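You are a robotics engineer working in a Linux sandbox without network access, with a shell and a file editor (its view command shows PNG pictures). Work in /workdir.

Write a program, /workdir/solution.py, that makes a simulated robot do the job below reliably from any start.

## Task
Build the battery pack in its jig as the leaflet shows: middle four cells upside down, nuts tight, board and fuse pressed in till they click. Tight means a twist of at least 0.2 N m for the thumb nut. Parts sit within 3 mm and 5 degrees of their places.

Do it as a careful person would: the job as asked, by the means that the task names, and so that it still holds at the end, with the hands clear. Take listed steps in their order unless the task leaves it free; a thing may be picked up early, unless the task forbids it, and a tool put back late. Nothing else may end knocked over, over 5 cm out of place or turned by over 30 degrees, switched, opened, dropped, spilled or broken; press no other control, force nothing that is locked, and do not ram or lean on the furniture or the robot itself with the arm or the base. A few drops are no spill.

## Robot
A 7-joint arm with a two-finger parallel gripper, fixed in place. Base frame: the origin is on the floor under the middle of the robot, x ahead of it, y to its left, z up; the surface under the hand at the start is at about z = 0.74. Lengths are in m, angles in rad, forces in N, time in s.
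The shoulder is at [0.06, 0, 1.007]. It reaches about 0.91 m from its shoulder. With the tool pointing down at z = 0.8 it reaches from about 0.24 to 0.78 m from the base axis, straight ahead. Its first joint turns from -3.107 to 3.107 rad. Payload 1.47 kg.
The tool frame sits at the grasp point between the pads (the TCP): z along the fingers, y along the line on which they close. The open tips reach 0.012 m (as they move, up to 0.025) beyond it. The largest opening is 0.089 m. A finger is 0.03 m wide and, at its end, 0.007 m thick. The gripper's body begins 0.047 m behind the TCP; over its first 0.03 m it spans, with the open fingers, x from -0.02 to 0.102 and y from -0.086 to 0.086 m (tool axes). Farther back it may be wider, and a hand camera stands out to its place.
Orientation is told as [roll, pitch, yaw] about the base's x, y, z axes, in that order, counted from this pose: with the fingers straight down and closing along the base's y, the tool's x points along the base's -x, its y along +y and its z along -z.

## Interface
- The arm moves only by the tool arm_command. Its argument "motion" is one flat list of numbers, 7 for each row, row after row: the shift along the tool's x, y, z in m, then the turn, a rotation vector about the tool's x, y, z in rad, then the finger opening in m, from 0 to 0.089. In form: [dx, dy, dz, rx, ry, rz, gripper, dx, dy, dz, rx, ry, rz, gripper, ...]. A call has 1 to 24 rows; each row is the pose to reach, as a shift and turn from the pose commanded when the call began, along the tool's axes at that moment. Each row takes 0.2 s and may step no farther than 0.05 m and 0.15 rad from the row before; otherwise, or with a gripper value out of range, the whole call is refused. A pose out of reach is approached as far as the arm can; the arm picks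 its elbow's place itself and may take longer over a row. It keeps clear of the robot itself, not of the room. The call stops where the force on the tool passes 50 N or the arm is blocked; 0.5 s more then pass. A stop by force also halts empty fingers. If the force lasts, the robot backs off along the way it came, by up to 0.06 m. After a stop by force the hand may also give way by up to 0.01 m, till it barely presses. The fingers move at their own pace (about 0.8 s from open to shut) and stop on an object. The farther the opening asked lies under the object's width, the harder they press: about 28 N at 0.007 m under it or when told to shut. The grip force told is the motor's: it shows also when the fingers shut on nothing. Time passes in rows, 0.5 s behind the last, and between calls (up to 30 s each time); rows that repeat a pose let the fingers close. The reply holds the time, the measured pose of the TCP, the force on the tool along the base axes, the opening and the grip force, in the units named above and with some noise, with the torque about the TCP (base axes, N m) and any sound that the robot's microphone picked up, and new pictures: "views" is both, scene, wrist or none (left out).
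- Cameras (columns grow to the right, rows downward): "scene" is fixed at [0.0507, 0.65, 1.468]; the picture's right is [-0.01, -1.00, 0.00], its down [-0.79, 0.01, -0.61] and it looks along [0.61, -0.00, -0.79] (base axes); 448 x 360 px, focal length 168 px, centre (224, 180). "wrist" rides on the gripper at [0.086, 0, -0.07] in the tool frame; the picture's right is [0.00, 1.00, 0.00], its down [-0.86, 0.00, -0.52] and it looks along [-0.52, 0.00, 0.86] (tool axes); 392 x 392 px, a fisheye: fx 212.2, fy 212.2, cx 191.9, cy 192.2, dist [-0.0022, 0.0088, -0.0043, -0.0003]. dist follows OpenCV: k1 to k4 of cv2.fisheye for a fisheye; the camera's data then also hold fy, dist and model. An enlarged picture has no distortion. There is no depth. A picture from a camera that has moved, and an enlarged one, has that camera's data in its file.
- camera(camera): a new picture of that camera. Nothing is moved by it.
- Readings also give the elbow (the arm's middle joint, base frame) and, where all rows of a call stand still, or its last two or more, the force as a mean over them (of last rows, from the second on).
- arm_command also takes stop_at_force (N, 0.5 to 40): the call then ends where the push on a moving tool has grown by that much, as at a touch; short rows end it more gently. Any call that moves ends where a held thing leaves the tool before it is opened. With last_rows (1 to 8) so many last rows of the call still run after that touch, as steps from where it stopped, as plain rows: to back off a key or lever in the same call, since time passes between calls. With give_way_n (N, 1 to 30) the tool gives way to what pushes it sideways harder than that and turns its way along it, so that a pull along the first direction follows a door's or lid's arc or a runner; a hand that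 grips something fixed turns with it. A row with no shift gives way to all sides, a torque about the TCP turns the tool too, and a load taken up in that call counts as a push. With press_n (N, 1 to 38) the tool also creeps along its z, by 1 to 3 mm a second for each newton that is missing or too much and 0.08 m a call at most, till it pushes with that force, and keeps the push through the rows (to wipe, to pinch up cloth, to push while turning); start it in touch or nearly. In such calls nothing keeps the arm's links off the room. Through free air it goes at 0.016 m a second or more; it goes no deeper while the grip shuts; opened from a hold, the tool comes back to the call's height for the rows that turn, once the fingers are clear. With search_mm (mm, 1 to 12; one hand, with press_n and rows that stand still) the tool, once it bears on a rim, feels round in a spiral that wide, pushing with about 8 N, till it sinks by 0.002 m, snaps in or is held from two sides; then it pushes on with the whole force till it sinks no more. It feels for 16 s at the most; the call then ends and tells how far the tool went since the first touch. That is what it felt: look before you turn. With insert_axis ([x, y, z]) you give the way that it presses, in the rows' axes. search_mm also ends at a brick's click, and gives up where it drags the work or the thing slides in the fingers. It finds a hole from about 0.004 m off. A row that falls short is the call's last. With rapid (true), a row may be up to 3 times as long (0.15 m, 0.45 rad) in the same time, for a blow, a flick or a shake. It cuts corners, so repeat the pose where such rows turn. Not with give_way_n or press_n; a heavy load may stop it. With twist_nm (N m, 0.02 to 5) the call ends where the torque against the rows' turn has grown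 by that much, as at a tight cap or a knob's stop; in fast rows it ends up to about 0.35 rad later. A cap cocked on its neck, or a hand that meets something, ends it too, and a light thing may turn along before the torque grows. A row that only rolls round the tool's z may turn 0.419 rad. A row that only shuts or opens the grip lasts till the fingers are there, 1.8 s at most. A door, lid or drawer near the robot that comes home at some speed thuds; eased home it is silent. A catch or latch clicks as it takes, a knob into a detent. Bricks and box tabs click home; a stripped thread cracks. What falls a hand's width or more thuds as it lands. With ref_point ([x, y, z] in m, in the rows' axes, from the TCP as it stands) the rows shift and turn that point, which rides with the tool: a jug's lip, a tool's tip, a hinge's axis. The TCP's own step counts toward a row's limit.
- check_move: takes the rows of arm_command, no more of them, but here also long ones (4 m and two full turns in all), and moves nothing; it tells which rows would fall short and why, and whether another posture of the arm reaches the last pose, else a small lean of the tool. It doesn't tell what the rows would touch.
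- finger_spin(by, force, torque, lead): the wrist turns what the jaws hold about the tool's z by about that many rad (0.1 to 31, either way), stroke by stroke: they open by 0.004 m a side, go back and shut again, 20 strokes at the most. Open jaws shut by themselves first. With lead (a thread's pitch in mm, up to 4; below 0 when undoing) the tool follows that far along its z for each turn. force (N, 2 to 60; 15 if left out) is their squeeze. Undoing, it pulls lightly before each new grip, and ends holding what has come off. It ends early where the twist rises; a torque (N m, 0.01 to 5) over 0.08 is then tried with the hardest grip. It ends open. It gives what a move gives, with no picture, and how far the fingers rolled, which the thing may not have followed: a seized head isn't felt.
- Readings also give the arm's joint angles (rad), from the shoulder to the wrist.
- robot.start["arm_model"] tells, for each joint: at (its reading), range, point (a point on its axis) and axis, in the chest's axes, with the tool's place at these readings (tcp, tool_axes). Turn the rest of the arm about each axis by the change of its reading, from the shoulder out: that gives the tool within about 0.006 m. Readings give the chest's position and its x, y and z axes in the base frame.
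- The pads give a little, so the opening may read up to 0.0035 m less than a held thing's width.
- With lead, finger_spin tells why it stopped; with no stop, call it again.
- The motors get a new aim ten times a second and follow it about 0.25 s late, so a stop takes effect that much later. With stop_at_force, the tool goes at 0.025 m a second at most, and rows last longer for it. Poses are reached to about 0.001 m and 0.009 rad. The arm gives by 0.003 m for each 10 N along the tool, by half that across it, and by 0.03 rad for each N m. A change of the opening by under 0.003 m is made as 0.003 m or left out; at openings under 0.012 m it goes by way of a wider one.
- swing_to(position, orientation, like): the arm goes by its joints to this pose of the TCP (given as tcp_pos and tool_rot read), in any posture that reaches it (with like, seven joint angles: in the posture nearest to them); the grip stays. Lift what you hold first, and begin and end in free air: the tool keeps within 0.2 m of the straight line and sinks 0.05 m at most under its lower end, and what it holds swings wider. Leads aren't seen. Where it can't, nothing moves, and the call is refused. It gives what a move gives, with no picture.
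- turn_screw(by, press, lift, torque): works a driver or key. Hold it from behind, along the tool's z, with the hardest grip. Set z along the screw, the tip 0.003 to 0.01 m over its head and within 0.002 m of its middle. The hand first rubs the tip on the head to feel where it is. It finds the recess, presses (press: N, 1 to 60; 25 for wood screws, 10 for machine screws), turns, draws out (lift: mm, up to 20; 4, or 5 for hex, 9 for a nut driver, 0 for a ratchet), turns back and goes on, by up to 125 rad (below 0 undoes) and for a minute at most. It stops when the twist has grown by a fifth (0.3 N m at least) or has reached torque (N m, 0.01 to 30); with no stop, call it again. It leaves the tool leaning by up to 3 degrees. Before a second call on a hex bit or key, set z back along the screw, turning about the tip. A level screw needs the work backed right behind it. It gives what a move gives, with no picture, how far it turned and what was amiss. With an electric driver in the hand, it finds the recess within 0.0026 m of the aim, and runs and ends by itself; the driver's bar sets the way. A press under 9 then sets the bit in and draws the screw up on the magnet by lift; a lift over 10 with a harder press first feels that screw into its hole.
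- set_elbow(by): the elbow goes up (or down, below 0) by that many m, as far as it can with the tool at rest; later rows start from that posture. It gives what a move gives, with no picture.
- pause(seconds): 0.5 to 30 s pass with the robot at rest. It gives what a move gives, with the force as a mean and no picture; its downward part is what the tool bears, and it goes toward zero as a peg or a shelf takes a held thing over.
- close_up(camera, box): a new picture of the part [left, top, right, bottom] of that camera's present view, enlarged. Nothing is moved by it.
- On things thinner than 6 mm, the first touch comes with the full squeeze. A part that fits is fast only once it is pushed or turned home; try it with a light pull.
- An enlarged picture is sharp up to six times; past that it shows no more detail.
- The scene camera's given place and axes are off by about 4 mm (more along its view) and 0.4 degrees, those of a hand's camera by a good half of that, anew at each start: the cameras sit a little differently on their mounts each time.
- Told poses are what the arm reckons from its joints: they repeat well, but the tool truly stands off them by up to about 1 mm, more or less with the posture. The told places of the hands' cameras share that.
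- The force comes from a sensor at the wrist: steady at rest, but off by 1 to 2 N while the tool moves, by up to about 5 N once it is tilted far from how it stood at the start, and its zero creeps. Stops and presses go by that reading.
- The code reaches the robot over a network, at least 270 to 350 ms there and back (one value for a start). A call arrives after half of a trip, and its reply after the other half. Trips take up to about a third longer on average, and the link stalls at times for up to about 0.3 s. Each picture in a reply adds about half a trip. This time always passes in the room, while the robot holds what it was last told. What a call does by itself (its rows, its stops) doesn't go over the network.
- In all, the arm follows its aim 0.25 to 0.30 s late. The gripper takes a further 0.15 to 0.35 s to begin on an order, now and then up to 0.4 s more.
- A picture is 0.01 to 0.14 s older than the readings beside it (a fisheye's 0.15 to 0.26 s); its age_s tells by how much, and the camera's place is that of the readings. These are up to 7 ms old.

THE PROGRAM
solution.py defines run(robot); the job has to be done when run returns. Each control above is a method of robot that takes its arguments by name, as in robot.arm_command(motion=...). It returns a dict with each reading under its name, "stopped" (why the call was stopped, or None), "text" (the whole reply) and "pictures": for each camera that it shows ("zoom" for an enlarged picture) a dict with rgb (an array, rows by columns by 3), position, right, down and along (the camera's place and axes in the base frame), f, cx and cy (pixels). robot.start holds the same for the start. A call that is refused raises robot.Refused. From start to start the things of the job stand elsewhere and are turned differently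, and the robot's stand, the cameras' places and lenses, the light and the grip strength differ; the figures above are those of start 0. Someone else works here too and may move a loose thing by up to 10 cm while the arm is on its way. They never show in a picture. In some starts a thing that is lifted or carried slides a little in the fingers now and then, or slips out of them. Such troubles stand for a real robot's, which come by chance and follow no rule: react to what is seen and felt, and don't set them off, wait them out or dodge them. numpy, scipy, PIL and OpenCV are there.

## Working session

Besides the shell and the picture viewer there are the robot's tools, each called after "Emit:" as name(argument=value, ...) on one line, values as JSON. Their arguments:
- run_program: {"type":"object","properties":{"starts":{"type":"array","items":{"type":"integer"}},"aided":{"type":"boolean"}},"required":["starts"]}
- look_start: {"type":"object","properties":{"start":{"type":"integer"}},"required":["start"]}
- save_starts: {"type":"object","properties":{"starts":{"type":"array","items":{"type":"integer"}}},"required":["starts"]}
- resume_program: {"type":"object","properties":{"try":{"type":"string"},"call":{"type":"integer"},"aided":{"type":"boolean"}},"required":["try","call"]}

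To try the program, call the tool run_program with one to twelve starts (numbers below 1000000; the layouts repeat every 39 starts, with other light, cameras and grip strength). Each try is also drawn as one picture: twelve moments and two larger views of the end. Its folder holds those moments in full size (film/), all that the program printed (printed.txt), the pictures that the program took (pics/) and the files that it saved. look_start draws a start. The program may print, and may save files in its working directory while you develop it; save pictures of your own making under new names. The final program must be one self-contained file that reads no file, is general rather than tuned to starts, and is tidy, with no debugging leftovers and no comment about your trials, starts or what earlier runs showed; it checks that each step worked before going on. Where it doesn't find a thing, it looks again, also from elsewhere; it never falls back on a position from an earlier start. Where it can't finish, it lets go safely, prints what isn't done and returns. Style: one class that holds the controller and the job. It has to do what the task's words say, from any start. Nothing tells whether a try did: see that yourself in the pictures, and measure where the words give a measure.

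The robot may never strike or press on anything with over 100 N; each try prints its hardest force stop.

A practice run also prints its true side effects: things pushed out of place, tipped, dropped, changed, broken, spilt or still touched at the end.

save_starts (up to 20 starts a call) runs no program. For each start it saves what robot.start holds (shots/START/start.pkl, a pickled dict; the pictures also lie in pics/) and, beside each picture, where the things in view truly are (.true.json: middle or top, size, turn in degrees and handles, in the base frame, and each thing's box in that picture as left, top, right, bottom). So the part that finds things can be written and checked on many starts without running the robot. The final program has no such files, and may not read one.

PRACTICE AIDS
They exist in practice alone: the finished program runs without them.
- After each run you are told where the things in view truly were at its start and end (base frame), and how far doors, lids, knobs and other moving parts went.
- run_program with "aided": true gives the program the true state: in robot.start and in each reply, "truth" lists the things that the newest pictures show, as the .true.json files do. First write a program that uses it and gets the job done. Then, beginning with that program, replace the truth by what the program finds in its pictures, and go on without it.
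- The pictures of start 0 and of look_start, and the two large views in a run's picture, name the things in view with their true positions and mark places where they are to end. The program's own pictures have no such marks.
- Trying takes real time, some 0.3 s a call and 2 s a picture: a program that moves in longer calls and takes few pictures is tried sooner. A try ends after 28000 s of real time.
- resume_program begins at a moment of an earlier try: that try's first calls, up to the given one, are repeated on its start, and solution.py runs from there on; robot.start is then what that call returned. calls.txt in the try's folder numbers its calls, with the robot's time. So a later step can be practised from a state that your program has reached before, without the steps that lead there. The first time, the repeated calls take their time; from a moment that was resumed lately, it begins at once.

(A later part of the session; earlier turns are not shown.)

```bash
cd /workdir; cat src/5_see.py
```

```text
    # ------------------------------------------------------------ looking

    def view_of(self, picture):
        self.tool = camera_pose(picture) @ inv(self.mount)
        if self.held:
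            self.held.pose = self.tool @ inv(self.grasp.tool)
        view = make_view(picture, camera_pose(picture) @ self.mount_error)
        view.blockers = [(None, self.tool, hand_solids(self.gap))]
        view.blockers += [(thing, thing.pose, thing.part.solids) for thing in self.things]
        return view

    def close_up(self, points):
        """An enlarged view of the place of these points."""
        pixels = project(make_view(self.lens, self.tool @ self.mount @ self.mount_error), points)
        size = len(self.lens["rgb"])
        half = np.clip(np.ptp(pixels, axis=0).max() / 2 + 10, size / 12, size / 2 - 30)
        middle = np.clip((pixels.min(0) + pixels.max(0)) / 2, half, size - half)
        reply = self.robot.close_up(camera="wrist", box=[int(v) for v in (*middle - half, *middle + half)])
        return self.view_of(reply["pictures"]["zoom"])

    def viewpoint(self, target, heading, tilt, distance):
        """The tool's pose at which the camera looks at a point from this far."""
        tool = tool_pose(0, 0, 0, heading, tilt)
        return pose(*(target - apply(tool @ self.mount, [0, 0, distance]))) @ tool

    def viewpoints(self, target, distance):
        """The free poses from which the camera looks down at a point, the handiest first."""
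        tools = [self.viewpoint(target, heading_of(self.aim) + turn, tilt, distance)
                 for tilt in (15, 0, 30, 45, 60) for turn in sorted(wrap(turns(12)), key=abs)]
        tools = [tool for tool in tools if self.reaches(tool) and self.is_clear([tool], 0.015)]
        if not tools:
            raise RuntimeError("a thing lies where it can't be looked at")
        return tools

    def covered(self, view):
        """The pixels that show the hand, its load or the fisheye's rim."""
        size = len(view.image)
        steps = np.arange(1.5, size, 4)
        pixels, eye = np.stack(np.meshgrid(steps, steps), -1), view.camera[:3, 3]
        far = apply(view.camera, 0.5 * rays(view, pixels))
        mask = norm(pixels - view.centre, axis=-1) > view.f[0]
        for thing, T, solids in view.blockers:
            if thing is None or thing is self.held:
                for solid in solids:
                    mask |= hides(solid, apply(inv(T), eye), apply(inv(T), far))
        mask = cv2.resize(mask.astype(np.uint8), (size, size), interpolation=cv2.INTER_NEAREST)
        return cv2.dilate(mask, np.ones((7, 7), np.uint8)) > 0

    def look(self, picture=None):
        """Takes a picture and brings the map up to date with it."""
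        view = self.view_of(picture or self.robot.camera(camera="wrist")["pictures"]["wrist"])
        view.plan = plan_of(view, self.covered(view))
        seen = np.argwhere(view.plan[::2, ::2] == MAT) * 2 * MM - PLAN_REACH + view.camera[:2, 3]
        self.mat[self.on_map(seen)] = True
        view.blockers = [entry for entry in view.blockers if not entry[0] or not self.is_loose(entry[0])]
        for part in SOUGHT:
            if part is not JIG or not self.jig:
                self.update(view, part)
                view.blockers += [(thing, thing.pose, part.solids) for thing in self.loose(part)]
        return view

    def on_map(self, places):
        return tuple(np.clip((places + MAP_REACH) / MAP_STEP, 0, len(self.mat) - 1).astype(int).T)

    def is_loose(self, thing):
        return not thing.in_pack and thing is not self.held

    def loose(self, part):
        return [thing for thing in self.things if thing.part is part and self.is_loose(thing)]

    def add(self, part, T, score=1.0):
        self.things.append(SimpleNamespace(part=part, pose=T, score=score, doubts=0, in_pack=False))
        return self.things[-1]

    def forget(self, thing):
        self.things = [other for other in self.things if other is not thing]

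    def update(self, view, part):
        """Moves, adds and drops the map's things of one kind by what a view shows."""
        found = []
        for score, T in candidates(view, part, TABLE + 0.018 * (part is LID), 0.45):
            T = self.grounded(view, part, T)
            anchors = apply(T, part.marks[0][0]) + [0, 0, 0.002]
            if (in_sight(view, anchors) & steep(view, anchors, 1.4)).mean() > 0.6 and not self.clashes(part, T):
                found.append((score, T))
        middle, size = part.corners.mean(0), np.ptp(part.corners, axis=0)[:2].max()
        for thing in self.loose(part):
            away = [norm(apply(T, middle) - apply(thing.pose, middle)) for _, T in found]
            if away and min(away) < max(0.012, 0.15 * size):
                score, T = found.pop(int(np.argmin(away)))
                if score > part.sure and (score > thing.score or min(away) > 0.0035):
                    thing.pose, thing.score = self.refined(view, thing, T), score
            elif part not in FIXED and (self.in_plain_sight(view, thing) or self.clashes(part, thing.pose)):
                self.forget(thing)
                self.trace_('gone', thing)  #DBG
        for score, T in found:
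            if score > part.sure:
                thing = self.add(part, T, score)
                thing.pose = self.refined(view, thing, T)
                self.trace_('new', thing)  #DBG
        for thing in sorted(self.loose(part), key=lambda thing: -thing.score)[1:] if part in FIXED else ():
            self.forget(thing)
        for lid in self.loose(LID) if part is LID else ():
            rest = (self.loose(REST) or [self.add(REST, lid.pose)])[0]
            rest.pose = lid.pose if apart(rest.pose, lid.pose) < 0.015 else rest.pose

    def clashes(self, part, T):
        """Whether a part at this pose would stand inside a big thing that stays put, or is a piece of another."""
        if part in FIXED or part is LID:
            return False
        if part is TUMBLED and any(norm(apply(thing.pose, points)[:, :2] - T[:2, 3], axis=1).min() < 0.023
                                   for thing in self.things for points, colours in thing.part.marks[:1]
                                   if colours & (RED | ORANGE) and thing.part is not TUMBLED):
            return True
        points = apply(T, part.skin)
        inside = [distance_to(solid, apply(inv(thing.pose), points)) < 0 for thing in self.things
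                  if thing.part in FIXED and (thing.part, part) != (TRAY, CELL) for solid in thing.part.solids]
        return np.any(inside, 0).mean() > 0.15

    def refined(self, view, thing, T):
        return fit([view], thing, T, ON_SURFACE, 0.005)[0] if len(thing.part.skin) > 100 else T

    def in_plain_sight(self, view, thing):
        points = apply(thing.pose, np.vstack([points for points, _ in thing.part.marks]))
        shown = on_plan(view, points[:, 0] + 1j * points[:, 1], points[:, 2]) > 0
        return (in_sight(view, points + [0, 0, 0.002], thing) & steep(view, points, 1.0) & shown).mean() > 0.95

    def grounded(self, view, part, T):
        """A pose on the table, moved along the line of sight onto what the thing lies on."""
        if part in FIXED or part is LID:
            return T
        eye, seen = view.camera[:3, 3], apply(T, part.marks[0][0]).mean(0)
        for carrier in [thing for kind in CARRIERS + (TRAY, REST) if kind is not part for thing in self.loose(kind)]:
            middle, half, _ = carrier.part.solids[0]
            height = carrier.pose[2, 3] + middle[2] + half[2] - TABLE
            shift = (eye - seen) / (eye - seen)[2] * (0.004 if carrier.part is TRAY and part is CELL else height)
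            if (np.abs(apply(inv(carrier.pose), seen + shift) - middle)[:2] < half[:2]).all():
                return pose(*shift) @ T
        return T

    def measure(self, thing):
        """Measures a loose thing in a close-up. Tells whether it is what the map takes it for."""
        part, T = thing.part, thing.pose
        view, guesses = self.close_up(apply(T, part.corners)), [T]
        if part is SHORT_STRIP:
            guesses.append(T @ CROSSWISE)
        if part is LYING_CELL:
            guesses = [max((T, T @ UPSIDE_DOWN), key=lambda T: shows(view, apply(T, BAND), DARK))]
        if part is LID:
            way = view.camera[:3, 3] - T[:3, 3]
            guesses = [pose(*way / way[2] * (TABLE + height - T[2, 3])) @ T for height in (0.018, 0)]
        T, share = max((best_fit(view, thing, guesses, ON_SURFACE, reach) for reach in (0.003, 0.007)),
                       key=lambda result: result[1])
        if share < 0.7:
            tilted, more = fit([view], thing, T, ANYHOW)
            T, share = (tilted, more) if more > share + 0.15 else (T, share)
        self.debug('measure', view, thing, T, share)  #DBG
        if share > 0.5:
            thing.pose, thing.score = T, 2.0
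        return share > 0.5

    def measure_tumbled(self, fuse):
        """Looks at a fuse from three sides and notes it as tumbled. Gives its body's axes; None if it is none."""
        middle = apply(fuse.pose, fuse.part.corners.mean(0))
        tools, views = self.viewpoints(middle, 0.19), []
        self.opening = OPEN
        for _ in range(3):
            self.travel(max(tools, key=lambda tool: min((apart(tool @ self.mount, v.camera) for v in views), default=0)))
            views.append(self.close_up(middle + grid((-25, 25), (-25, 25), [0])))
        T, miss = min((fit_block(views, FUSE_BODY, colours, middle) for colours in (ORANGE, ORANGE | YELLOW)),
                      key=lambda result: result[1])
        print('   tumbled', self.robot.n, T[:3].round(3).tolist(), miss)  #DBG
        if miss > MM:
            fuse.doubts += 1
            return None
        self.things = [thing for thing in self.things if thing.part not in (FUSE, TUMBLED)] + [fuse]
        fuse.part, fuse.pose = TUMBLED, pose(*T[:3, 3])
        return T[:3, :3].T

    def check_hold(self, view=None):
        """Looks at the held thing and corrects where it is taken to sit in the fingers."""
        view = view or self.close_up(apply(self.held.pose, self.held.part.corners))
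        pinch = self.tool @ pose(z=tip_of(self.gap) - 0.006)
        slacks = ([0.0005, 0.0003, 0.0005, 0.003, 0.006, 0.004], [0.003, 0.0005, 0.004, 0.03, 0.1, 0.01])
        T, share = fit([view], self.held, self.held.pose, slacks[0], 0.002, pinch)
        best = share + 0.15
        for slide, turn in product((0, 0.005), (0, 8, -8)) if share < 0.65 else ():
            guess = raised(pinch @ pitch(turn) @ inv(pinch) @ self.held.pose, -slide)
            slipped, more = fit([view], self.held, guess, slacks[1], 0.004, pinch)
            if more > best:
                T, share, best = slipped, more, more
        self.debug('hold', view, self.held, T, share, pinch)  #DBG
        self.held.pose, self.grasp = T, SimpleNamespace(tool=inv(T) @ self.tool, width=self.grasp.width)
        return share > 0.35

    def find_socket(self, seat):
        """Measures the held fuse and its socket in one close-up. Gives the fuse's seat as it shows there."""
        view = self.close_up(np.vstack([apply(self.held.pose, FUSE.corners), apply(seat, SOCKET.corners)]))
        if not self.check_hold(view):
            raise RuntimeError("the fuse doesn't sit in the fingers as it should")
        view.blockers = [entry for entry in view.blockers if not entry[0] or entry[0] is self.held]
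        socket, guesses = SimpleNamespace(part=SOCKET, pose=seat), [raised(seat, way * MM) for way in (0, 0.8, -0.8)]
        T, share = best_fit(view, socket, guesses, [0.0008] * 3 + [0.001, 0.001, 0.003], 0.0012)
        self.debug('socket', view, socket, T, share, seat)  #DBG
        return T if share > 0.6 else seat

    def sits(self, thing, target):
        """Measures a thing in the pack in a close-up. Tells whether it is at its place."""
        view = self.close_up(apply(target, thing.part.corners))
        T, share = fit([view], thing, target, IN_PLACE, 0.002)
        best = max(share + 0.2, 0.6)
        for slack, reach in ((LEANING, 0.004), (ANYHOW, 0.006)):
            if share < 0.55:
                askew, more = fit([view], thing, target, slack, reach)
                T, share = (askew, more) if more > best else (T, share)
        T = T if share >= 0.55 else target
        self.debug('sits', view, thing, T, share)  #DBG
        thing.pose, thing.score, way, turn = T, share, 0.0027, 4.5
        if thing.part in (CELL, LYING_CELL):
            top, way, turn = T if T[2, 2] > 0 else T @ UPSIDE_DOWN, 0.004, 6
            if (shows(view, apply(top, circle(6.8, 70, 16)), RED) > 0.25) != (T[2, 2] > 0):
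                return False
        return (share > SEEN and norm(apply(T - target, thing.part.corners.mean(0))) < way
                and angle_between(T, target) < np.radians(turn))

    def sits_as_seen_from_above(self, thing, target):
        self.travel(self.viewpoints(apply(target, thing.part.corners.mean(0)), 0.22)[0])
        return self.sits(thing, target)

    def survey(self, wide=False):
        """Looks over the table from a fan of places; wide, also from others, near and far."""
        out = self.jig.pose[:2, 3] - self.arm.points[0, :2]
        fan = [(turn, 0.52, 1.02, 20) for turn in (40, 20, 0, -20, -40)]
        if wide:
            fan = [(turn, radius, 0.98, tilt) for radius, tilt, turns_ in (
                (0.56, 20, range(-60, 61, 20)), (0.34, 0, range(70, -71, -28))) for turn in turns_]
        if wrap(self.joints[0] - np.arctan2(out[1], out[0])) < 0:
            fan.reverse()
        for turn, radius, height, tilt in fan:
            self.look_from(np.arctan2(out[1], out[0]) + np.radians(turn), radius, height, tilt)

    def look_from(self, azimuth, radius, height, tilt):
        """Looks outwards and down from a place that is told from the shoulder, if the hand gets there."""
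        place = self.arm.points[0, :2] + radius * np.array([np.cos(azimuth), np.sin(azimuth)])
        tool = tool_pose(*place, height, azimuth, tilt)
        if self.reaches(tool) and self.is_clear([tool], 0.025):
            with suppress(RuntimeError):
                self.travel(tool)
            self.look()

    def find_jig(self):
        """Looks for the jig, first where the mat shows, then farther and farther round."""
        self.look(self.lens)
        shoulder, searched = self.arm.points[0, :2], False
        for turn, radius in zip((0, -20, 20, 0, -15, 15, -45, 45, -80, 80), [0.44] * 3 + [0.55] * 3 + [0.44] * 4):
            known = [thing.pose[:2, 3] for thing in self.loose(JIG)] or np.argwhere(self.mat) * MAP_STEP - MAP_REACH
            out = (np.mean(known, 0) if len(known) else self.tool[:2, 3]) - shoulder
            azimuth = np.arctan2(out[1], out[0]) + np.radians(turn if searched or not self.loose(JIG) else 0)
            searched = bool(self.loose(JIG))
            self.look_from(azimuth, radius, 1.05, 26)
            if self.loose(JIG) and self.loose(LEAFLET):
                return
        if not self.loose(JIG):
            raise RuntimeError("the jig isn't to be seen")

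    def calibrate(self):
        """Measures the jig from several sides, and with it how the camera sits on its mount."""
        jig = self.loose(JIG)[0]
        middle, views = apply(jig.pose, [0, 0, 0.03]), []
        out = middle[:2] - self.arm.points[0, :2]
        self.mount_error = np.eye(4)
        for turn, tilt in ((-2.7, 0), (-1.6, 0), (0, 30), (0, -12), (1.6, 0), (2.7, 0)):
            tool = self.viewpoint(middle, np.arctan2(out[1], out[0]) + turn, tilt, 0.25)
            if self.reaches(tool) and self.is_clear([tool], 0.02):
                self.travel(tool)
                views.append(self.close_up(apply(jig.pose, grid((-112, 112), (-28, 28), [26]))))
        T, error, share = fit_mount(views, jig)
        for view in views[2:3]: self.debug('jig', view, jig, T, share)  #DBG
        if len(views) < 3 or share < 0.6:
            raise RuntimeError("the jig couldn't be measured")
        self.things = [thing for thing in self.things if thing.part in FIXED and thing.part is not REST]
        self.jig, self.mount_error, jig.pose, jig.in_pack = jig, error, T, True
```

```bash
cd /workdir; cat src/2_parts.py; cat src/9_dev.py; cat mk.py; cat dev/h7.py
```

```text
# ---------------------------------------------------------------- the parts
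#
# A part has marks (points, with the colours that they show) to find it by, and edges to measure it
# by. An edge point is a row: place, tangent, outward direction and the colour step that is expected
# from outside to inside (ANY where it isn't known). All sizes here are in mm.

MAT, GREY, DARK, RED, ORANGE, YELLOW, BLUE, TEAL, OTHER = (1 << k for k in range(9))
ANY = np.zeros(3)
BRIGHTER = np.ones(3) / 3
REDDER = np.array([1.0, -0.6, -0.4])
BLUER = np.array([0.0, -1.0, 1.0])
PALER = np.array([0.0, 0.4, 0.6])

POCKETS = [(x, y) for x in np.arange(-62.5, 63, 25) for y in (12.5, -12.5)]
STUDS = (-96, 96)


def but(colours):
    return 511 & ~colours


def circle(radius, z, count=8):
    return np.c_[radius * np.cos(turns(count)), radius * np.sin(turns(count)), np.full(count, z)] * MM


def border(hx, hy, z, nx, ny):
    return np.vstack([grid(np.linspace(-hx, hx, nx), (-hy, hy), [z]),
                      grid((-hx, hx), np.linspace(-hy, hy, ny + 2)[1:-1], [z])])


def edge_rows(points, tangent, outward, step):
    return np.hstack([np.broadcast_to(v, points.shape) for v in (points * MM, tangent, outward, step)])


def line(a, b, outward, step, count):
    a, b = np.array(a, float), np.array(b, float)
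    points = a + np.outer(np.arange(1, count + 1) / (count + 1), b - a)
    return edge_rows(points, (b - a) / norm(b - a), outward, step)


def ring(x, y, z, radius, step, count=16):
    out = circle(1 / MM, 0, count)
    return edge_rows(out * radius + [x, y, z], np.cross([0, 0, 1], out), out, step)


def rect(x0, x1, y0, y1, z, step, nx, ny):
    return np.vstack([line((x0, y0, z), (x1, y0, z), (0, -1, 0), step, nx),
                      line((x0, y1, z), (x1, y1, z), (0, 1, 0), step, nx),
                      line((x0, y0, z), (x0, y1, z), (-1, 0, 0), step, ny),
                      line((x1, y0, z), (x1, y1, z), (1, 0, 0), step, ny)])


def outline(low, high, eye, step, counts):
    """The edges of a block that stand against the background; counts for those along x, y and z."""
    ends, rows = np.array([low, high], float), [np.zeros((0, 12))]
    for k in np.nonzero(counts)[0]:
        i, j = (k + 1) % 3, (k + 2) % 3
        for si, sj in ((0, 0), (0, 1), (1, 0), (1, 1)):
            a, b, out = ends[0].copy(), ends[1].copy(), np.zeros(3)
            a[i] = b[i] = ends[si, i]
            a[j] = b[j] = ends[sj, j]
            out[i], out[j] = 2 * si - 1, 2 * sj - 1
            if ((eye - a)[i] * out[i] > 0) != ((eye - a)[j] * out[j] > 0):
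                rows.append(line(a, b, out, step, counts[k]))
    return np.vstack(rows)


def flanks(x, y, z0, z1, radius, eye, step, count):
    """The two lines along which an upright cylinder stands against the background."""
    way = eye[:2] - [x, y]
    if norm(way) < 1.5 * radius:
        return np.zeros((0, 12))
    angles = np.arctan2(way[1], way[0]) + np.array([-1, 1]) * np.arccos(radius / norm(way))
    outs = np.c_[np.cos(angles), np.sin(angles), [0, 0]]
    return np.vstack([line(o * radius + [x, y, z0], o * radius + [x, y, z1], o, step, count) for o in outs])


def facing(rows, eye):
    return rows[((eye * MM - rows[:, :3]) * rows[:, 6:9]).sum(1) > 0]


def jig_edges(eye):
    rows = [rect(104, 111, -26, 26, 25.8, REDDER, 2, 14)]
    rows += [ring(x, y, 25.8, 12.1, -BRIGHTER, 12) for x, y in POCKETS]
    for k, x in zip((-1, 1), STUDS):
        rows += [flanks(x, 0, 68, 90, 2.9, eye, ANY, 6), ring(x, 0, 62.8, 5.9, ANY, 12),
                 line((-105, 28 * k, 25.8), (105, 28 * k, 25.8), (0, k, 0), ANY, 20)]
    return rows


def cell_end(z, plus):
    if plus:
        return [ring(0, 0, z, 9.55, REDDER, 24), ring(0, 0, z, 4.3, PALER, 12)]
    return [ring(0, 0, z, 7.2, BRIGHTER, 24)]


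def cell_edges(eye):
    band = facing(ring(0, 0, 9.65, 10.45, PALER, 20), eye)
    band[:, 6:9] = 0, 0, -1
    rows = [flanks(0, 0, 2, 68, 10.45, eye, ANY, 14), band]
    for z, plus, seen in ((69.6, True, eye[2] > 80), (0.4, False, eye[2] < -10)):
        rows += cell_end(z, plus) if seen else [facing(ring(0, 0, z, 10.3, ANY, 24), eye)]
    return rows


def upper_edges(eye):
    return [outline((-112, -28, 0), (112, 28, 14), eye, ANY, (24, 8, 0)),
            rect(104, 111, -26, 26, 14, REDDER, 2, 12),
            rect(-75, 23.8, -25, 25, 14, ANY, 10, 8), rect(26.2, 75, -25, 25, 14, ANY, 5, 8),
            *[ring(x, 0, 14, 3.55, ANY, 10) for x in STUDS]]


def strip_edges(eye, half):
    rows = [rect(-half, half, -23.9, 23.9, 1.4, REDDER, int(half / 2), 12)]
    if abs(eye[1]) > 0.1 * eye[2]:
        y = np.sign(eye[1])
        rows += [line((-5.5, y, 20), (5.5, y, 20), (0, 0, 1), -BRIGHTER, 8),
                 line((8 * y, y, 4), (8 * y, y, 17), (y, 0, 0), -BRIGHTER, 6),
                 line((-8 * y, y, 4), (-8 * y, y, 17), (-y, 0, 0), -BRIGHTER, 6)]
    return rows


def lid_edges(eye):
    return [outline((-112, -28, 0), (112, 28, 5), eye, ANY, (24, 8, 0)),
            rect(105, 111, -26, 26, 5, np.array([0, -1, 0]), 2, 12),
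            *[rect(x - 9.6, x + 9.6, -2.6, 2.6, 5, ANY, 6, 2) for x in (-25, 50)],
            *[ring(x, 0, 5, 3.55, ANY, 10) for x in STUDS]]


def nut_edges(eye):
    return [ring(0, 0, 15, 12.1, ANY, 28), ring(0, 0, 15, 3.35, ANY, 14)]


def board_edges(eye):
    rows = [outline((-52, -22, 4), (52, 22, 5.6), eye, BLUER, (22, 10, 0))]
    rows += [line((-23, 13.1 * k, 18.8), (1, 13.1 * k, 18.8), (0, k, 0), BRIGHTER, 6) for k in (-1, 1)]
    rows += [rect(x - 8, x + 8, y - 0.8, y + 0.8, 10.8, np.array([1, 0, -0.3]), 4, 1)
             for x in (-37.5, 37.5) for y in (-3.5, 3.5)]
    return rows


def fuse_edges(eye):
    body = outline((-1.95, -9.15, 6.7), (1.95, 9.15, 14), eye, REDDER, (0, 10 * (eye[2] > 6), 4))
    head = outline((-2.7, -9.4, 16.7), (2.7, 9.4, 19.08), eye, REDDER, (0, 6, 0))
    rows = [body[body[:, 8] <= 0], head[head[:, 8] > 0]]
    for y in (-4.6, 4.6):
        blade = outline((-0.3, y - 2.65, 0), (0.3, y + 2.65, 6.5), eye, ANY, (0, 5, 3))
        blade = blade[blade[:, 8] <= 0]
        rows.append(blade[~hides(box(-2.1, 2.1, -9.3, 9.3, 6.5, 19), eye * MM, blade[:, :3])])
    return rows


def socket_edges(eye):
    near = np.sign(eye[0])
    rows = [outline((-5, -12, -2.7), (5, 12, 6.5), eye, ANY, (0, 0, 6))]
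    for k in (-1, 1):
        rows += [line((5 * k, -7.5, 6.5), (5 * k, 7.5, 6.5), (k, 0, 0), BRIGHTER * k * near, 8),
                 line((1.8 * k, -7.5, 6.5), (1.8 * k, 7.5, 6.5), (k, 0, 0), -BRIGHTER, 6),
                 line((-5, 8.8 * k, 6.5), (5, 8.8 * k, 6.5), (0, k, 0), -BRIGHTER, 4)]
    return rows


def leaflet_edges(eye):
    return [line((-215, 0, 2), (215, 0, 2), (0, -1, 0), BRIGHTER, 30),
            *[line((215 * k, 0, 2), (215 * k, 70, 133), (k, 0, 0), BRIGHTER, 10) for k in (-1, 1)]]


def part(name, edges, solids, marks, symmetry=1, rest=np.eye(4), grasps=(), rough=(), sure=0.74):
    """A kind of thing, resting in one way.

    symmetry is the number of equal turns about its z (0 where it is round), and rest its pose over
    the surface. Its grasps serve to put it into the pack, the rough ones only to move it about.
    It counts as seen where its marks agree with a picture by a share of sure.
    """
    points = np.vstack([skin(solid, 0.011) for solid in solids])
    return SimpleNamespace(name=name, edges=edges, solids=solids, marks=marks, symmetry=symmetry, rest=rest,
                           grasps=list(grasps), rough=list(rough), sure=sure, skin=points,
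                           corners=np.array(list(product(*zip(points.min(0), points.max(0))))))


def strip(name, half):
    return part(name, lambda eye: strip_edges(eye, half),
                [box(-half, half, -24, 24, 0, 1.5), box(-8, 8, -1, 1, 0, 20)],
                [(border(half - 4, 20, 1.5, int(half / 5), 3), ORANGE),
                 (grid((-half - 4, half + 4), (-16, -8, 0, 8, 16), [1.5]), but(ORANGE)),
                 (grid(np.linspace(6 - half, half - 6, 6), (-28, 28), [1.5]), but(ORANGE))], 2,
                grasps=top_grasps(2, 7, leans=TILTS),
                rough=top_grasps(2, 5, leans=FAR) + top_grasps(16, 4, leans=TILTS + FAR, frame=CROSSWISE))


def cell(name, marks, **more):
    return part(name, cell_edges, [box(-10.5, 10.5, -10.5, 10.5, 0, 70, 10.5)], marks, 0, **more)


TILTS = [(tilt, 0) for tilt in (0, 10, -10, 20, -20, 30)]
FAR = [(38, 0), (46, 0), (54, 0)]
ROLLS = [(tilt, roll) for roll in (4, -4, 8, -8) for tilt in (0, 12, -12, 24)]
CROSSWISE = pose(yaw=np.pi / 2)
UPSIDE_DOWN = pose(z=0.07, yaw=np.pi) @ pitch(180)
CELL_LYING = pose(z=0.0105) @ LYING @ pose(z=-0.035)
FUSE_LYING = pose(z=0.0022) @ pitch(87.5) @ pose(z=-0.012)
BAND = grid([-9], (-5.5, -2, 2, 5.5), (3, 6.5))
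PLUS_END = [slant_grasp(21, tilt, 61, 7) for tilt in (60, 50, 65)]
MINUS_END = [slant_grasp(21, tilt, 61, 7, UPSIDE_DOWN) for tilt in (60, 50, 65)]

LEAFLET = part("leaflet", leaflet_edges,
               [box(-218, 218, 0.53 * z - 1, 160, z, z + 30) for z in range(0, 270, 30)],
               [(grid(np.linspace(-190, 190, 9), [4], [8]), GREY),
                (np.vstack([grid((-207, 207), [0.53 * z], [z]) for z in (15, 35, 55, 75)]), GREY),
                (grid(np.linspace(-200, 200, 11), [-14], [0]), MAT),
                (np.vstack([grid((-230, 230), [0.53 * z - 4], [z]) for z in (5, 20, 35)]), MAT)])
JIG = part("jig", jig_edges,
           [box(-140, 140, -40, 40, -8, 5), box(-120, 120, -37, 37, 0, 12), box(-112, 112, -28, 28, 0, 26),
            *[box(x - 6, x + 6, -6, 6, 0, 63, 6) for x in STUDS],
            *[box(x - 3, x + 3, -3, 3, 0, 93, 3) for x in STUDS]],
           [(grid([107.5], (-20, -14, 14, 20), [26]), RED),
            (grid((-104, -84, 84), (-20, -14, 14, 20), [26]), DARK),
            (grid((-132, 132), (-14, -7, 7, 14), [0]), GREY | YELLOW),
            (grid((-90, -45, 0, 45, 90), (-56, 56), [5]), but(DARK))], rest=pose(z=0.008), sure=0.6)
TRAY = part("tray", lambda eye: [outline((-87, -66, 0), (87, 66, 21), eye, BRIGHTER, (20, 16, 0))],
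            [box(-87, 87, -66, 66, 0, 21)],
            [(border(82, 61, 21, 7, 4), GREY | TEAL | RED), (grid((-42, 0, 42), (-21, 21), [21]), but(MAT)),
             (grid((-98, 98), (-40, -20, 0, 20, 40), [10]), but(GREY)),
             (grid((-60, -30, 0, 30, 60), (-77, 77), [10]), but(GREY))], 2, sure=0.7)
REST = part("lid rest", lambda eye: [outline((-90, -20, -18), (150, 20, 0), eye, BRIGHTER, (24, 6, 0))],
            [box(-90, 150, -20, 20, -18, 0), box(115, 150, -20, 20, 0, 8)],
            [(grid(np.linspace(-84, 144, 12), (-14, 0, 14), [0]), GREY),
             (grid(np.linspace(-80, 140, 8), (-26, 26), [-5]), but(GREY)),
             (grid((-98, 158), (-10, 0, 10), [-5]), but(GREY))], rest=pose(z=0.018))
CELL = cell("cell", [(circle(6.5, 70), RED), (circle(13.5, 70), but(RED)), (grid([0], [0], (20, 35, 50)), but(MAT))],
            grasps=top_grasps(21, 59, headings=[0]) + top_grasps(21, 56, headings=[0], leans=TILTS[1::2]),
            rough=top_grasps(21, 52, headings=[0], leans=FAR), sure=0.9)
LYING_CELL = cell("lying cell", [(grid([-9], (-5, 0, 5), (63, 59, 13)), TEAL), (BAND, DARK),
                                 (grid([-10], [0], np.linspace(20, 52, 5)), TEAL | DARK | GREY),
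                                 (np.vstack([grid([0], (-15, 15), (6, 20, 35, 50, 64)), grid([0], (-4, 4), (-9, 79))]),
                                  but(TEAL))],
                  rest=CELL_LYING, rough=top_grasps(21, 3, leans=TILTS + ROLLS, frame=inv(CELL_LYING))
                  + top_grasps(70, 3, (0, 8, -8), leans=TILTS, frame=inv(CELL_LYING) @ CROSSWISE))
UPPER = part("upper cell holder", upper_edges,
             [box(-112, 112, -28, 28, 0, 9.2), *[box(-112, 112, y, y + 3, 0, 14) for y in (-28, 25)],
              *[box(*ends, -28, 28, 0, 14) for ends in ((-112, -75), (23.8, 26.2), (75, 112))]],
             [(grid([107.5], (-20, -10, 0, 10, 20), [14]), RED),
              (grid((-106, -85, 85), (-21, -12, 12, 21), [14]), GREY),
              (grid((-50, -25, 0, 50), [0], [9]), GREY), (border(121, 37, 7, 8, 2), but(GREY))],
             grasps=top_grasps(56, 2, (0, 20, -20, 40, -40), leans=TILTS[:3] + ROLLS),
             rough=top_grasps(56, 2, (60, -60), leans=TILTS))
LID = part("clamp lid", lid_edges, [box(-112, 112, -28, 28, 0, 5)],
           [(grid([108], (-20, -10, 0, 10, 20), [5]), RED | ORANGE),
            (grid(np.linspace(-106, 96, 8), (-21, 21), [5]), YELLOW), (border(119, 35, 3, 8, 2), but(YELLOW))],
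           grasps=top_grasps(56, -3, (0, 20, -20, 40, -40)) + top_grasps(56, 0.8, (0, 20, -20))
           + top_grasps(56, -6, (0, 30, -30), leans=TILTS[1:3] + ROLLS))
BOARD = part("circuit board", board_edges,
             [box(-52, 52, -22, 22, 0, 5.6), box(-23, 1, -13.1, 13.1, 0, 18.8), box(11, 21, -12, 12, 0, 14.8)],
             [(np.vstack([grid((-47, -36, 36, 47), (-17, 17), [5.6]), grid((-48, 48), (-10, 10), [5.6])]), BLUE),
              (grid((-19, -11, -3), (-9, 0, 9), [17]), GREY), (grid([16], (-8, -3, 3, 8), [14.8]), DARK),
              (border(57, 27, 4, 6, 2), but(BLUE))],
             grasps=top_grasps(26.2, 8, [-11], leans=TILTS),
             rough=top_grasps(26.2, 7.5, [-11], leans=FAR + ROLLS)
             + [grasp for along, heading in ((-10, 0), (10, np.pi))
                for grasp in top_grasps(44, 7.5, [along], [heading], FAR[1:], pose(-0.001) @ CROSSWISE)])
LONG_STRIP, SHORT_STRIP = strip("long copper strip", 48.2), strip("short copper strip", 23.2)
NUT = part("thumb nut", nut_edges, [box(-13, 13, -13, 13, 0, 15, 13)],
           [(circle(8.5, 15, 10), YELLOW), (circle(17, 15, 10), but(YELLOW | GREY))], 0,
           grasps=top_grasps(26, 4, headings=[0]), rough=top_grasps(26, 2, headings=[0], leans=TILTS[1:] + FAR))
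FUSE = part("fuse", fuse_edges, [box(-2.8, 2.8, -9.6, 9.6, 6.5, 19), box(-0.4, 0.4, -7.3, 7.3, 0, 6.5)],
            [(grid([-2], (-6.5, 0, 6.5), (9, 12.5, 16.5)), ORANGE), (grid([0], (-4.6, 4.6), (1.8, 3.6)), GREY),
             (grid([0], (-14, 14), (9, 12.5, 16)), but(ORANGE | RED)), (grid([0], (-5, 5), (1.5, 24)), but(ORANGE | RED))],
            2, FUSE_LYING, [slant_grasp(19, tilt, 15.3, 1.6) for tilt in (62, 57)],
            top_grasps(19, 0.8, (1, 9, -7), leans=TILTS[:1], frame=inv(FUSE_LYING))
            + top_grasps(19, 0.8, [1], leans=TILTS[1:] + FAR, frame=inv(FUSE_LYING), deep=4), sure=0.9)
SOCKET = part("fuse socket", socket_edges, [box(-5, 5, -12, 12, -2.7, 6.5)], [])
FUSE_BODY = np.array([2.4, 9.3, 6.2]) * MM
TUMBLED = part("tumbled fuse", lambda eye: [np.zeros((0, 12))], [box(-8, 8, -8, 8, -6, 6, 8)],
               [(circle(2.5, 0, 6), ORANGE), (circle(18, 0, 16), but(ORANGE | RED))], 1, pose(z=0.009), sure=0.95)

# Things are sought in this order: what may hide or carry another comes first.
SOUGHT = [LEAFLET, JIG, TRAY, CELL, UPPER, LID, REST, BOARD, LYING_CELL, LONG_STRIP, SHORT_STRIP, NUT, FUSE, TUMBLED]


# ================================================================ DEV HARNESS
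import pickle, base64, zlib, time, traceback
np.set_printoptions(suppress=True, linewidth=200, precision=4)
RESUME = None
LAST = None
HOOK = None
SKIP = ()
PARTS = {p.name: p for p in SOUGHT}


import builtins
DBG = []
def print(*a, **k):
    s = ' '.join(map(str, a))
    if not DBG: DBG.append(open('dbg.txt', 'w'))
    DBG[0].write(s + '\n'); DBG[0].flush()
    if not s.startswith((' ', '== step', 'mount')): builtins.print(f'[{NOW[0].n if NOW else 0}]', s[:200])
NOW = []


class Proxy:
    def __init__(s, robot, n=0):
        s.r, s.n, s.t, s.truth = robot, n, 0, None
        s.start, s.Refused = robot.start, robot.Refused; NOW.append(s)
        s.log = open('log.txt', 'w'); s.tf = open('truth.pkl', 'wb')

    def __getattr__(s, name):
        def f(**kw):
            try:
                r = getattr(s.r, name)(**kw)
            except s.Refused as e:
                print('  REFUSED', s.n, name, str(e)[:200]); raise
            s.n += 1
            s.t = r.get('t', s.t)
            if r.get('truth') and r.get('pictures'): s.truth = r['truth']; pickle.dump((s.n, s.truth), s.tf); s.tf.flush()
            o = {k: v for k, v in kw.items() if k != 'motion'}
            if 'motion' in kw: o['rows'] = len(kw['motion']) // 7; o['last'] = np.round(kw['motion'][-7:], 4).tolist()
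            if name == 'swing_to': o = {k: np.round(v, 3).tolist() for k, v in o.items()}
            keys = {k: v for k, v in r.items() if k not in ('text', 'pictures', 'truth', 'elbow', 'chest position', 'chest axes', 'ft_torque') and not k.startswith('joints allow') and v is not None}
            s.log.write(f'{s.n} {name} {o} -> {keys}\n'); s.log.flush()
            extra = {k: (v[:75] if k == 'stopped' else v) for k, v in keys.items() if not k.startswith('stopped in') and k not in ('t', 'tcp_pos', 'tool_rot', 'contact_force', 'finger_gap', 'gripper_force', 'joint angles', 'mean force', 'stops so far')}
            if extra and 'tcp_pos' in r and not (len(extra) == 1 and 'changed by as much' in str(r.get('stopped'))): print(f'  [{s.n}] {name}', r['tcp_pos'], 'F', r['contact_force'], 'gap', r['finger_gap'], str(extra)[:330])
            return r
        return f


def debug(self, tag, view, thing, T, share, frame=None):
    P = self.robot
    d = untwist(inv(frame if frame is not None else pose(*thing.pose[:3, 3])) @ T @ inv(thing.pose) @ (frame if frame is not None else pose(*thing.pose[:3, 3])))
    msg = f'  [{P.n}] {tag} {thing.part.name} share {share:.2f} change {(d[:3] * 1000).round(1)} {np.degrees(d[3:]).round(1)}'
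    mid = apply(T, thing.part.corners.mean(0))
    msg += f' at {mid.round(4)}'
    truth = P.truth['things'] if isinstance(P.truth, dict) else P.truth
    if truth:
        best = min(truth, key=lambda t: norm(np.array(t.get('centre', [9, 9, 9])) - mid))
        e = mid - best.get('centre', [9, 9, 9])
        if norm(e) < 0.03: msg += f" | vs {best['name'][:12]} {(e * 1000).round(1)} tilt {best.get('tilt')}"
    FULL.write(msg + '\n'); FULL.flush()
    if share < 0.6 or tag == 'jig' or (tag == 'sits' and thing.part.symmetry) or np.abs(d[:3]).max() > (0.002 if tag != 'measure' else 0.006): print(msg)
    im = cv2.resize((view.image[..., ::-1] * 255).astype(np.uint8), None, fx=2, fy=2, interpolation=cv2.INTER_CUBIC)
    local, normals, found = trace(view, thing, T, 0.0005)
    if len(local):
        miss = misses(view, T, local, normals)[0]
        for (u, v), ok in zip(project(view, apply(T, local)), found & (np.abs(miss) < 0.6 + view.f[0] / 1000)):
            cv2.circle(im, (int(u * 2 + 1), int(v * 2 + 1)), 1, (255, 0, 255) if ok else (0, 255, 255), -1)
    cv2.imwrite(f'd{P.n:04d}_{tag}_{len(glob_(P.n, tag))}.jpg', im)
    pickle.dump(dict(camera=view.camera, part=thing.part.name, T=T, before=thing.pose, tool=self.tool, gap=self.gap, n=P.n, tag=tag,
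                     things=[(t.part.name, t.pose, t is thing) for t in self.things]), FITS); FITS.flush()


def glob_(n, tag):
    import glob
    return glob.glob(f'd{n:04d}_{tag}_*.jpg')


def trace_(self, tag, thing):
    self.robot.log.write(f'# {tag} {thing.part.name} {thing.score:.2f} {thing.pose[:3, 3].round(3)} {np.degrees(yaw_of(thing.pose)):.0f}\n')


PackBuilder.debug, PackBuilder.trace_ = debug, trace_


def save(b, k):
    st = {a: v for a, v in vars(b).items() if a not in ('robot', 'things', 'jig', 'held')}
    st['things'] = [dict(vars(t), part=t.part.name) for t in b.things]
    st['jig'] = next((i for i, t in enumerate(b.things) if t is b.jig), None)
    st['held'] = next((i for i, t in enumerate(b.things) if t is b.held), None)
    st['lens'] = dict(b.lens, rgb=np.zeros_like(b.lens['rgb']))
    open(f'state{k:02d}.bin', 'wb').write(zlib.compress(pickle.dumps((k, b.robot.n, st))))


def run(robot):
    global FITS, FULL
    FULL = open('fits.txt', 'w')
    FITS = open('fits.pkl', 'wb')
    first = 0
    if RESUME:
        first, n, st = pickle.loads(zlib.decompress(base64.b64decode(RESUME)))
        b = PackBuilder.__new__(PackBuilder)
        vars(b).update(st)
        b.robot = Proxy(robot, n)
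        b.things = [SimpleNamespace(**{'doubts': 0, **t, 'part': PARTS[t['part']]}) for t in st['things']]
        b.jig, b.held = (None if st[a] is None else b.things[st[a]] for a in ('jig', 'held'))
        vars(b).setdefault('avoided', []); vars(b).setdefault('clicked', False); vars(b).setdefault('force', np.zeros(3))
    else:
        b = PackBuilder(Proxy(robot))
    if HOOK:
        return HOOK(b)
    steps = b.steps()
    for k in range(first, len(steps) if LAST is None else LAST + 1):
        if k in SKIP: continue
        save(b, k)
        print(f'== step {k} {steps[k][0]} call {b.robot.n} t {b.robot.t} cpu {time.process_time():.0f}')
        if b.build(steps[k:k + 1]):
            break
    else:
        save(b, k + 1)
    with suppress(RuntimeError): b.rise()
    print(f'== end call {b.robot.n} t {b.robot.t} cpu {time.process_time():.0f}')
    for t in b.things:
        if not t.in_pack: print('   map', t.part.name, round(t.score, 2), t.pose[:3, 3].round(3), round(np.degrees(yaw_of(t.pose)))) if LAST == 0 and (t.part is not CELL or t.pose[2, 3] < 0.742) else 0
    print('   cells', len(b.loose(CELL)))
#!/usr/bin/env python3
"mk.py [--from RUN STEP] [--last K] [--hook FILE] : dev build"
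import sys,glob,base64,pickle,zlib,subprocess
sys.path.insert(0,'/workdir/dev')
from show import rundir
a=sys.argv[1:]
lib=''.join(open(f).read() for f in sorted(glob.glob('/workdir/src/[1-6]_*.py')))
open('/workdir/dev/lib.py','w').write(lib)
s=lib+open('/workdir/src/9_dev.py').read()
if '--from' in a:
    i=a.index('--from'); run=rundir(a[i+1])
    raw=open('%s/state%02d.bin'%(run,int(a[i+2])),'rb').read()
    print('resume',run.split('/')[-1],'call',pickle.loads(zlib.decompress(raw))[1])
    s=s.replace('RESUME = None','RESUME = %r'%base64.b64encode(raw))
if '--last' in a: s=s.replace('LAST = None','LAST = %d'%int(a[a.index('--last')+1]))
if '--skip' in a: s=s.replace('SKIP = ()','SKIP = '+a[a.index('--skip')+1])
if '--tries' in a: s=s.replace('ATTEMPTS = 7','ATTEMPTS = '+a[a.index('--tries')+1])
if '--once' in a: s=s.replace('ATTEMPTS = 7','ATTEMPTS = 1')
if '--hook' in a: s+='\n'+open(a[a.index('--hook')+1]).read()+'\nHOOK = hook\n'
open('/workdir/solution.py','w').write(s); compile(s,'solution.py','exec'); print('ok',len(s.splitlines()))
def hook(b):
    seat = b.seat(16, 0, 91.6, BOARD)
    b.fetch(b.flat_fuse(), FUSE.grasps)
    b.clicked = False
    seat = b.way_in(seat)[0]
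    b.hold_over(seat, 0.0145)
    seen = b.find_socket(seat)
    goal = seen @ b.grasp.tool
    b.settle(raised(goal, 0.0095), 0.0003)
    b.idle = b.force
    def show(tag):
        view = b.close_up(np.vstack([apply(b.held.pose, FUSE.corners), apply(seat, SOCKET.corners)]))
        t = b.robot.truth; t = t['things'] if isinstance(t, dict) else t
        t = [x for x in t if x['name'] == 'flat fuse'][0]
        b.debug('step', view, b.held, b.held.pose, 1)
        print('   S', tag, b.robot.n, 'rigid', (apply(inv(seen), b.held.pose[:3, 3]) / MM).round(2), 'F', ((b.force - b.idle) @ seen[:3, :3]).round(1), b.clicked, t['centre'], t['foot_top_z'], t['tilt'])
    def step(dz):
        b.follow([pose(*(0.6 * (goal - b.tool)[:2, 3]), dz) @ b.aim])
    for top in (7, 11, 15, 19, 24):
        for k in range(14):
            if b.force[2] - b.idle[2] > top or b.clicked: break
            step(-0.001); show('down')
        for k in range(10):
            if b.force[2] - b.idle[2] < 0.7: break
            step(0.0012); show('up  ')
        if b.clicked: break
    print('left', b.leave(seat), b.clicked)
```

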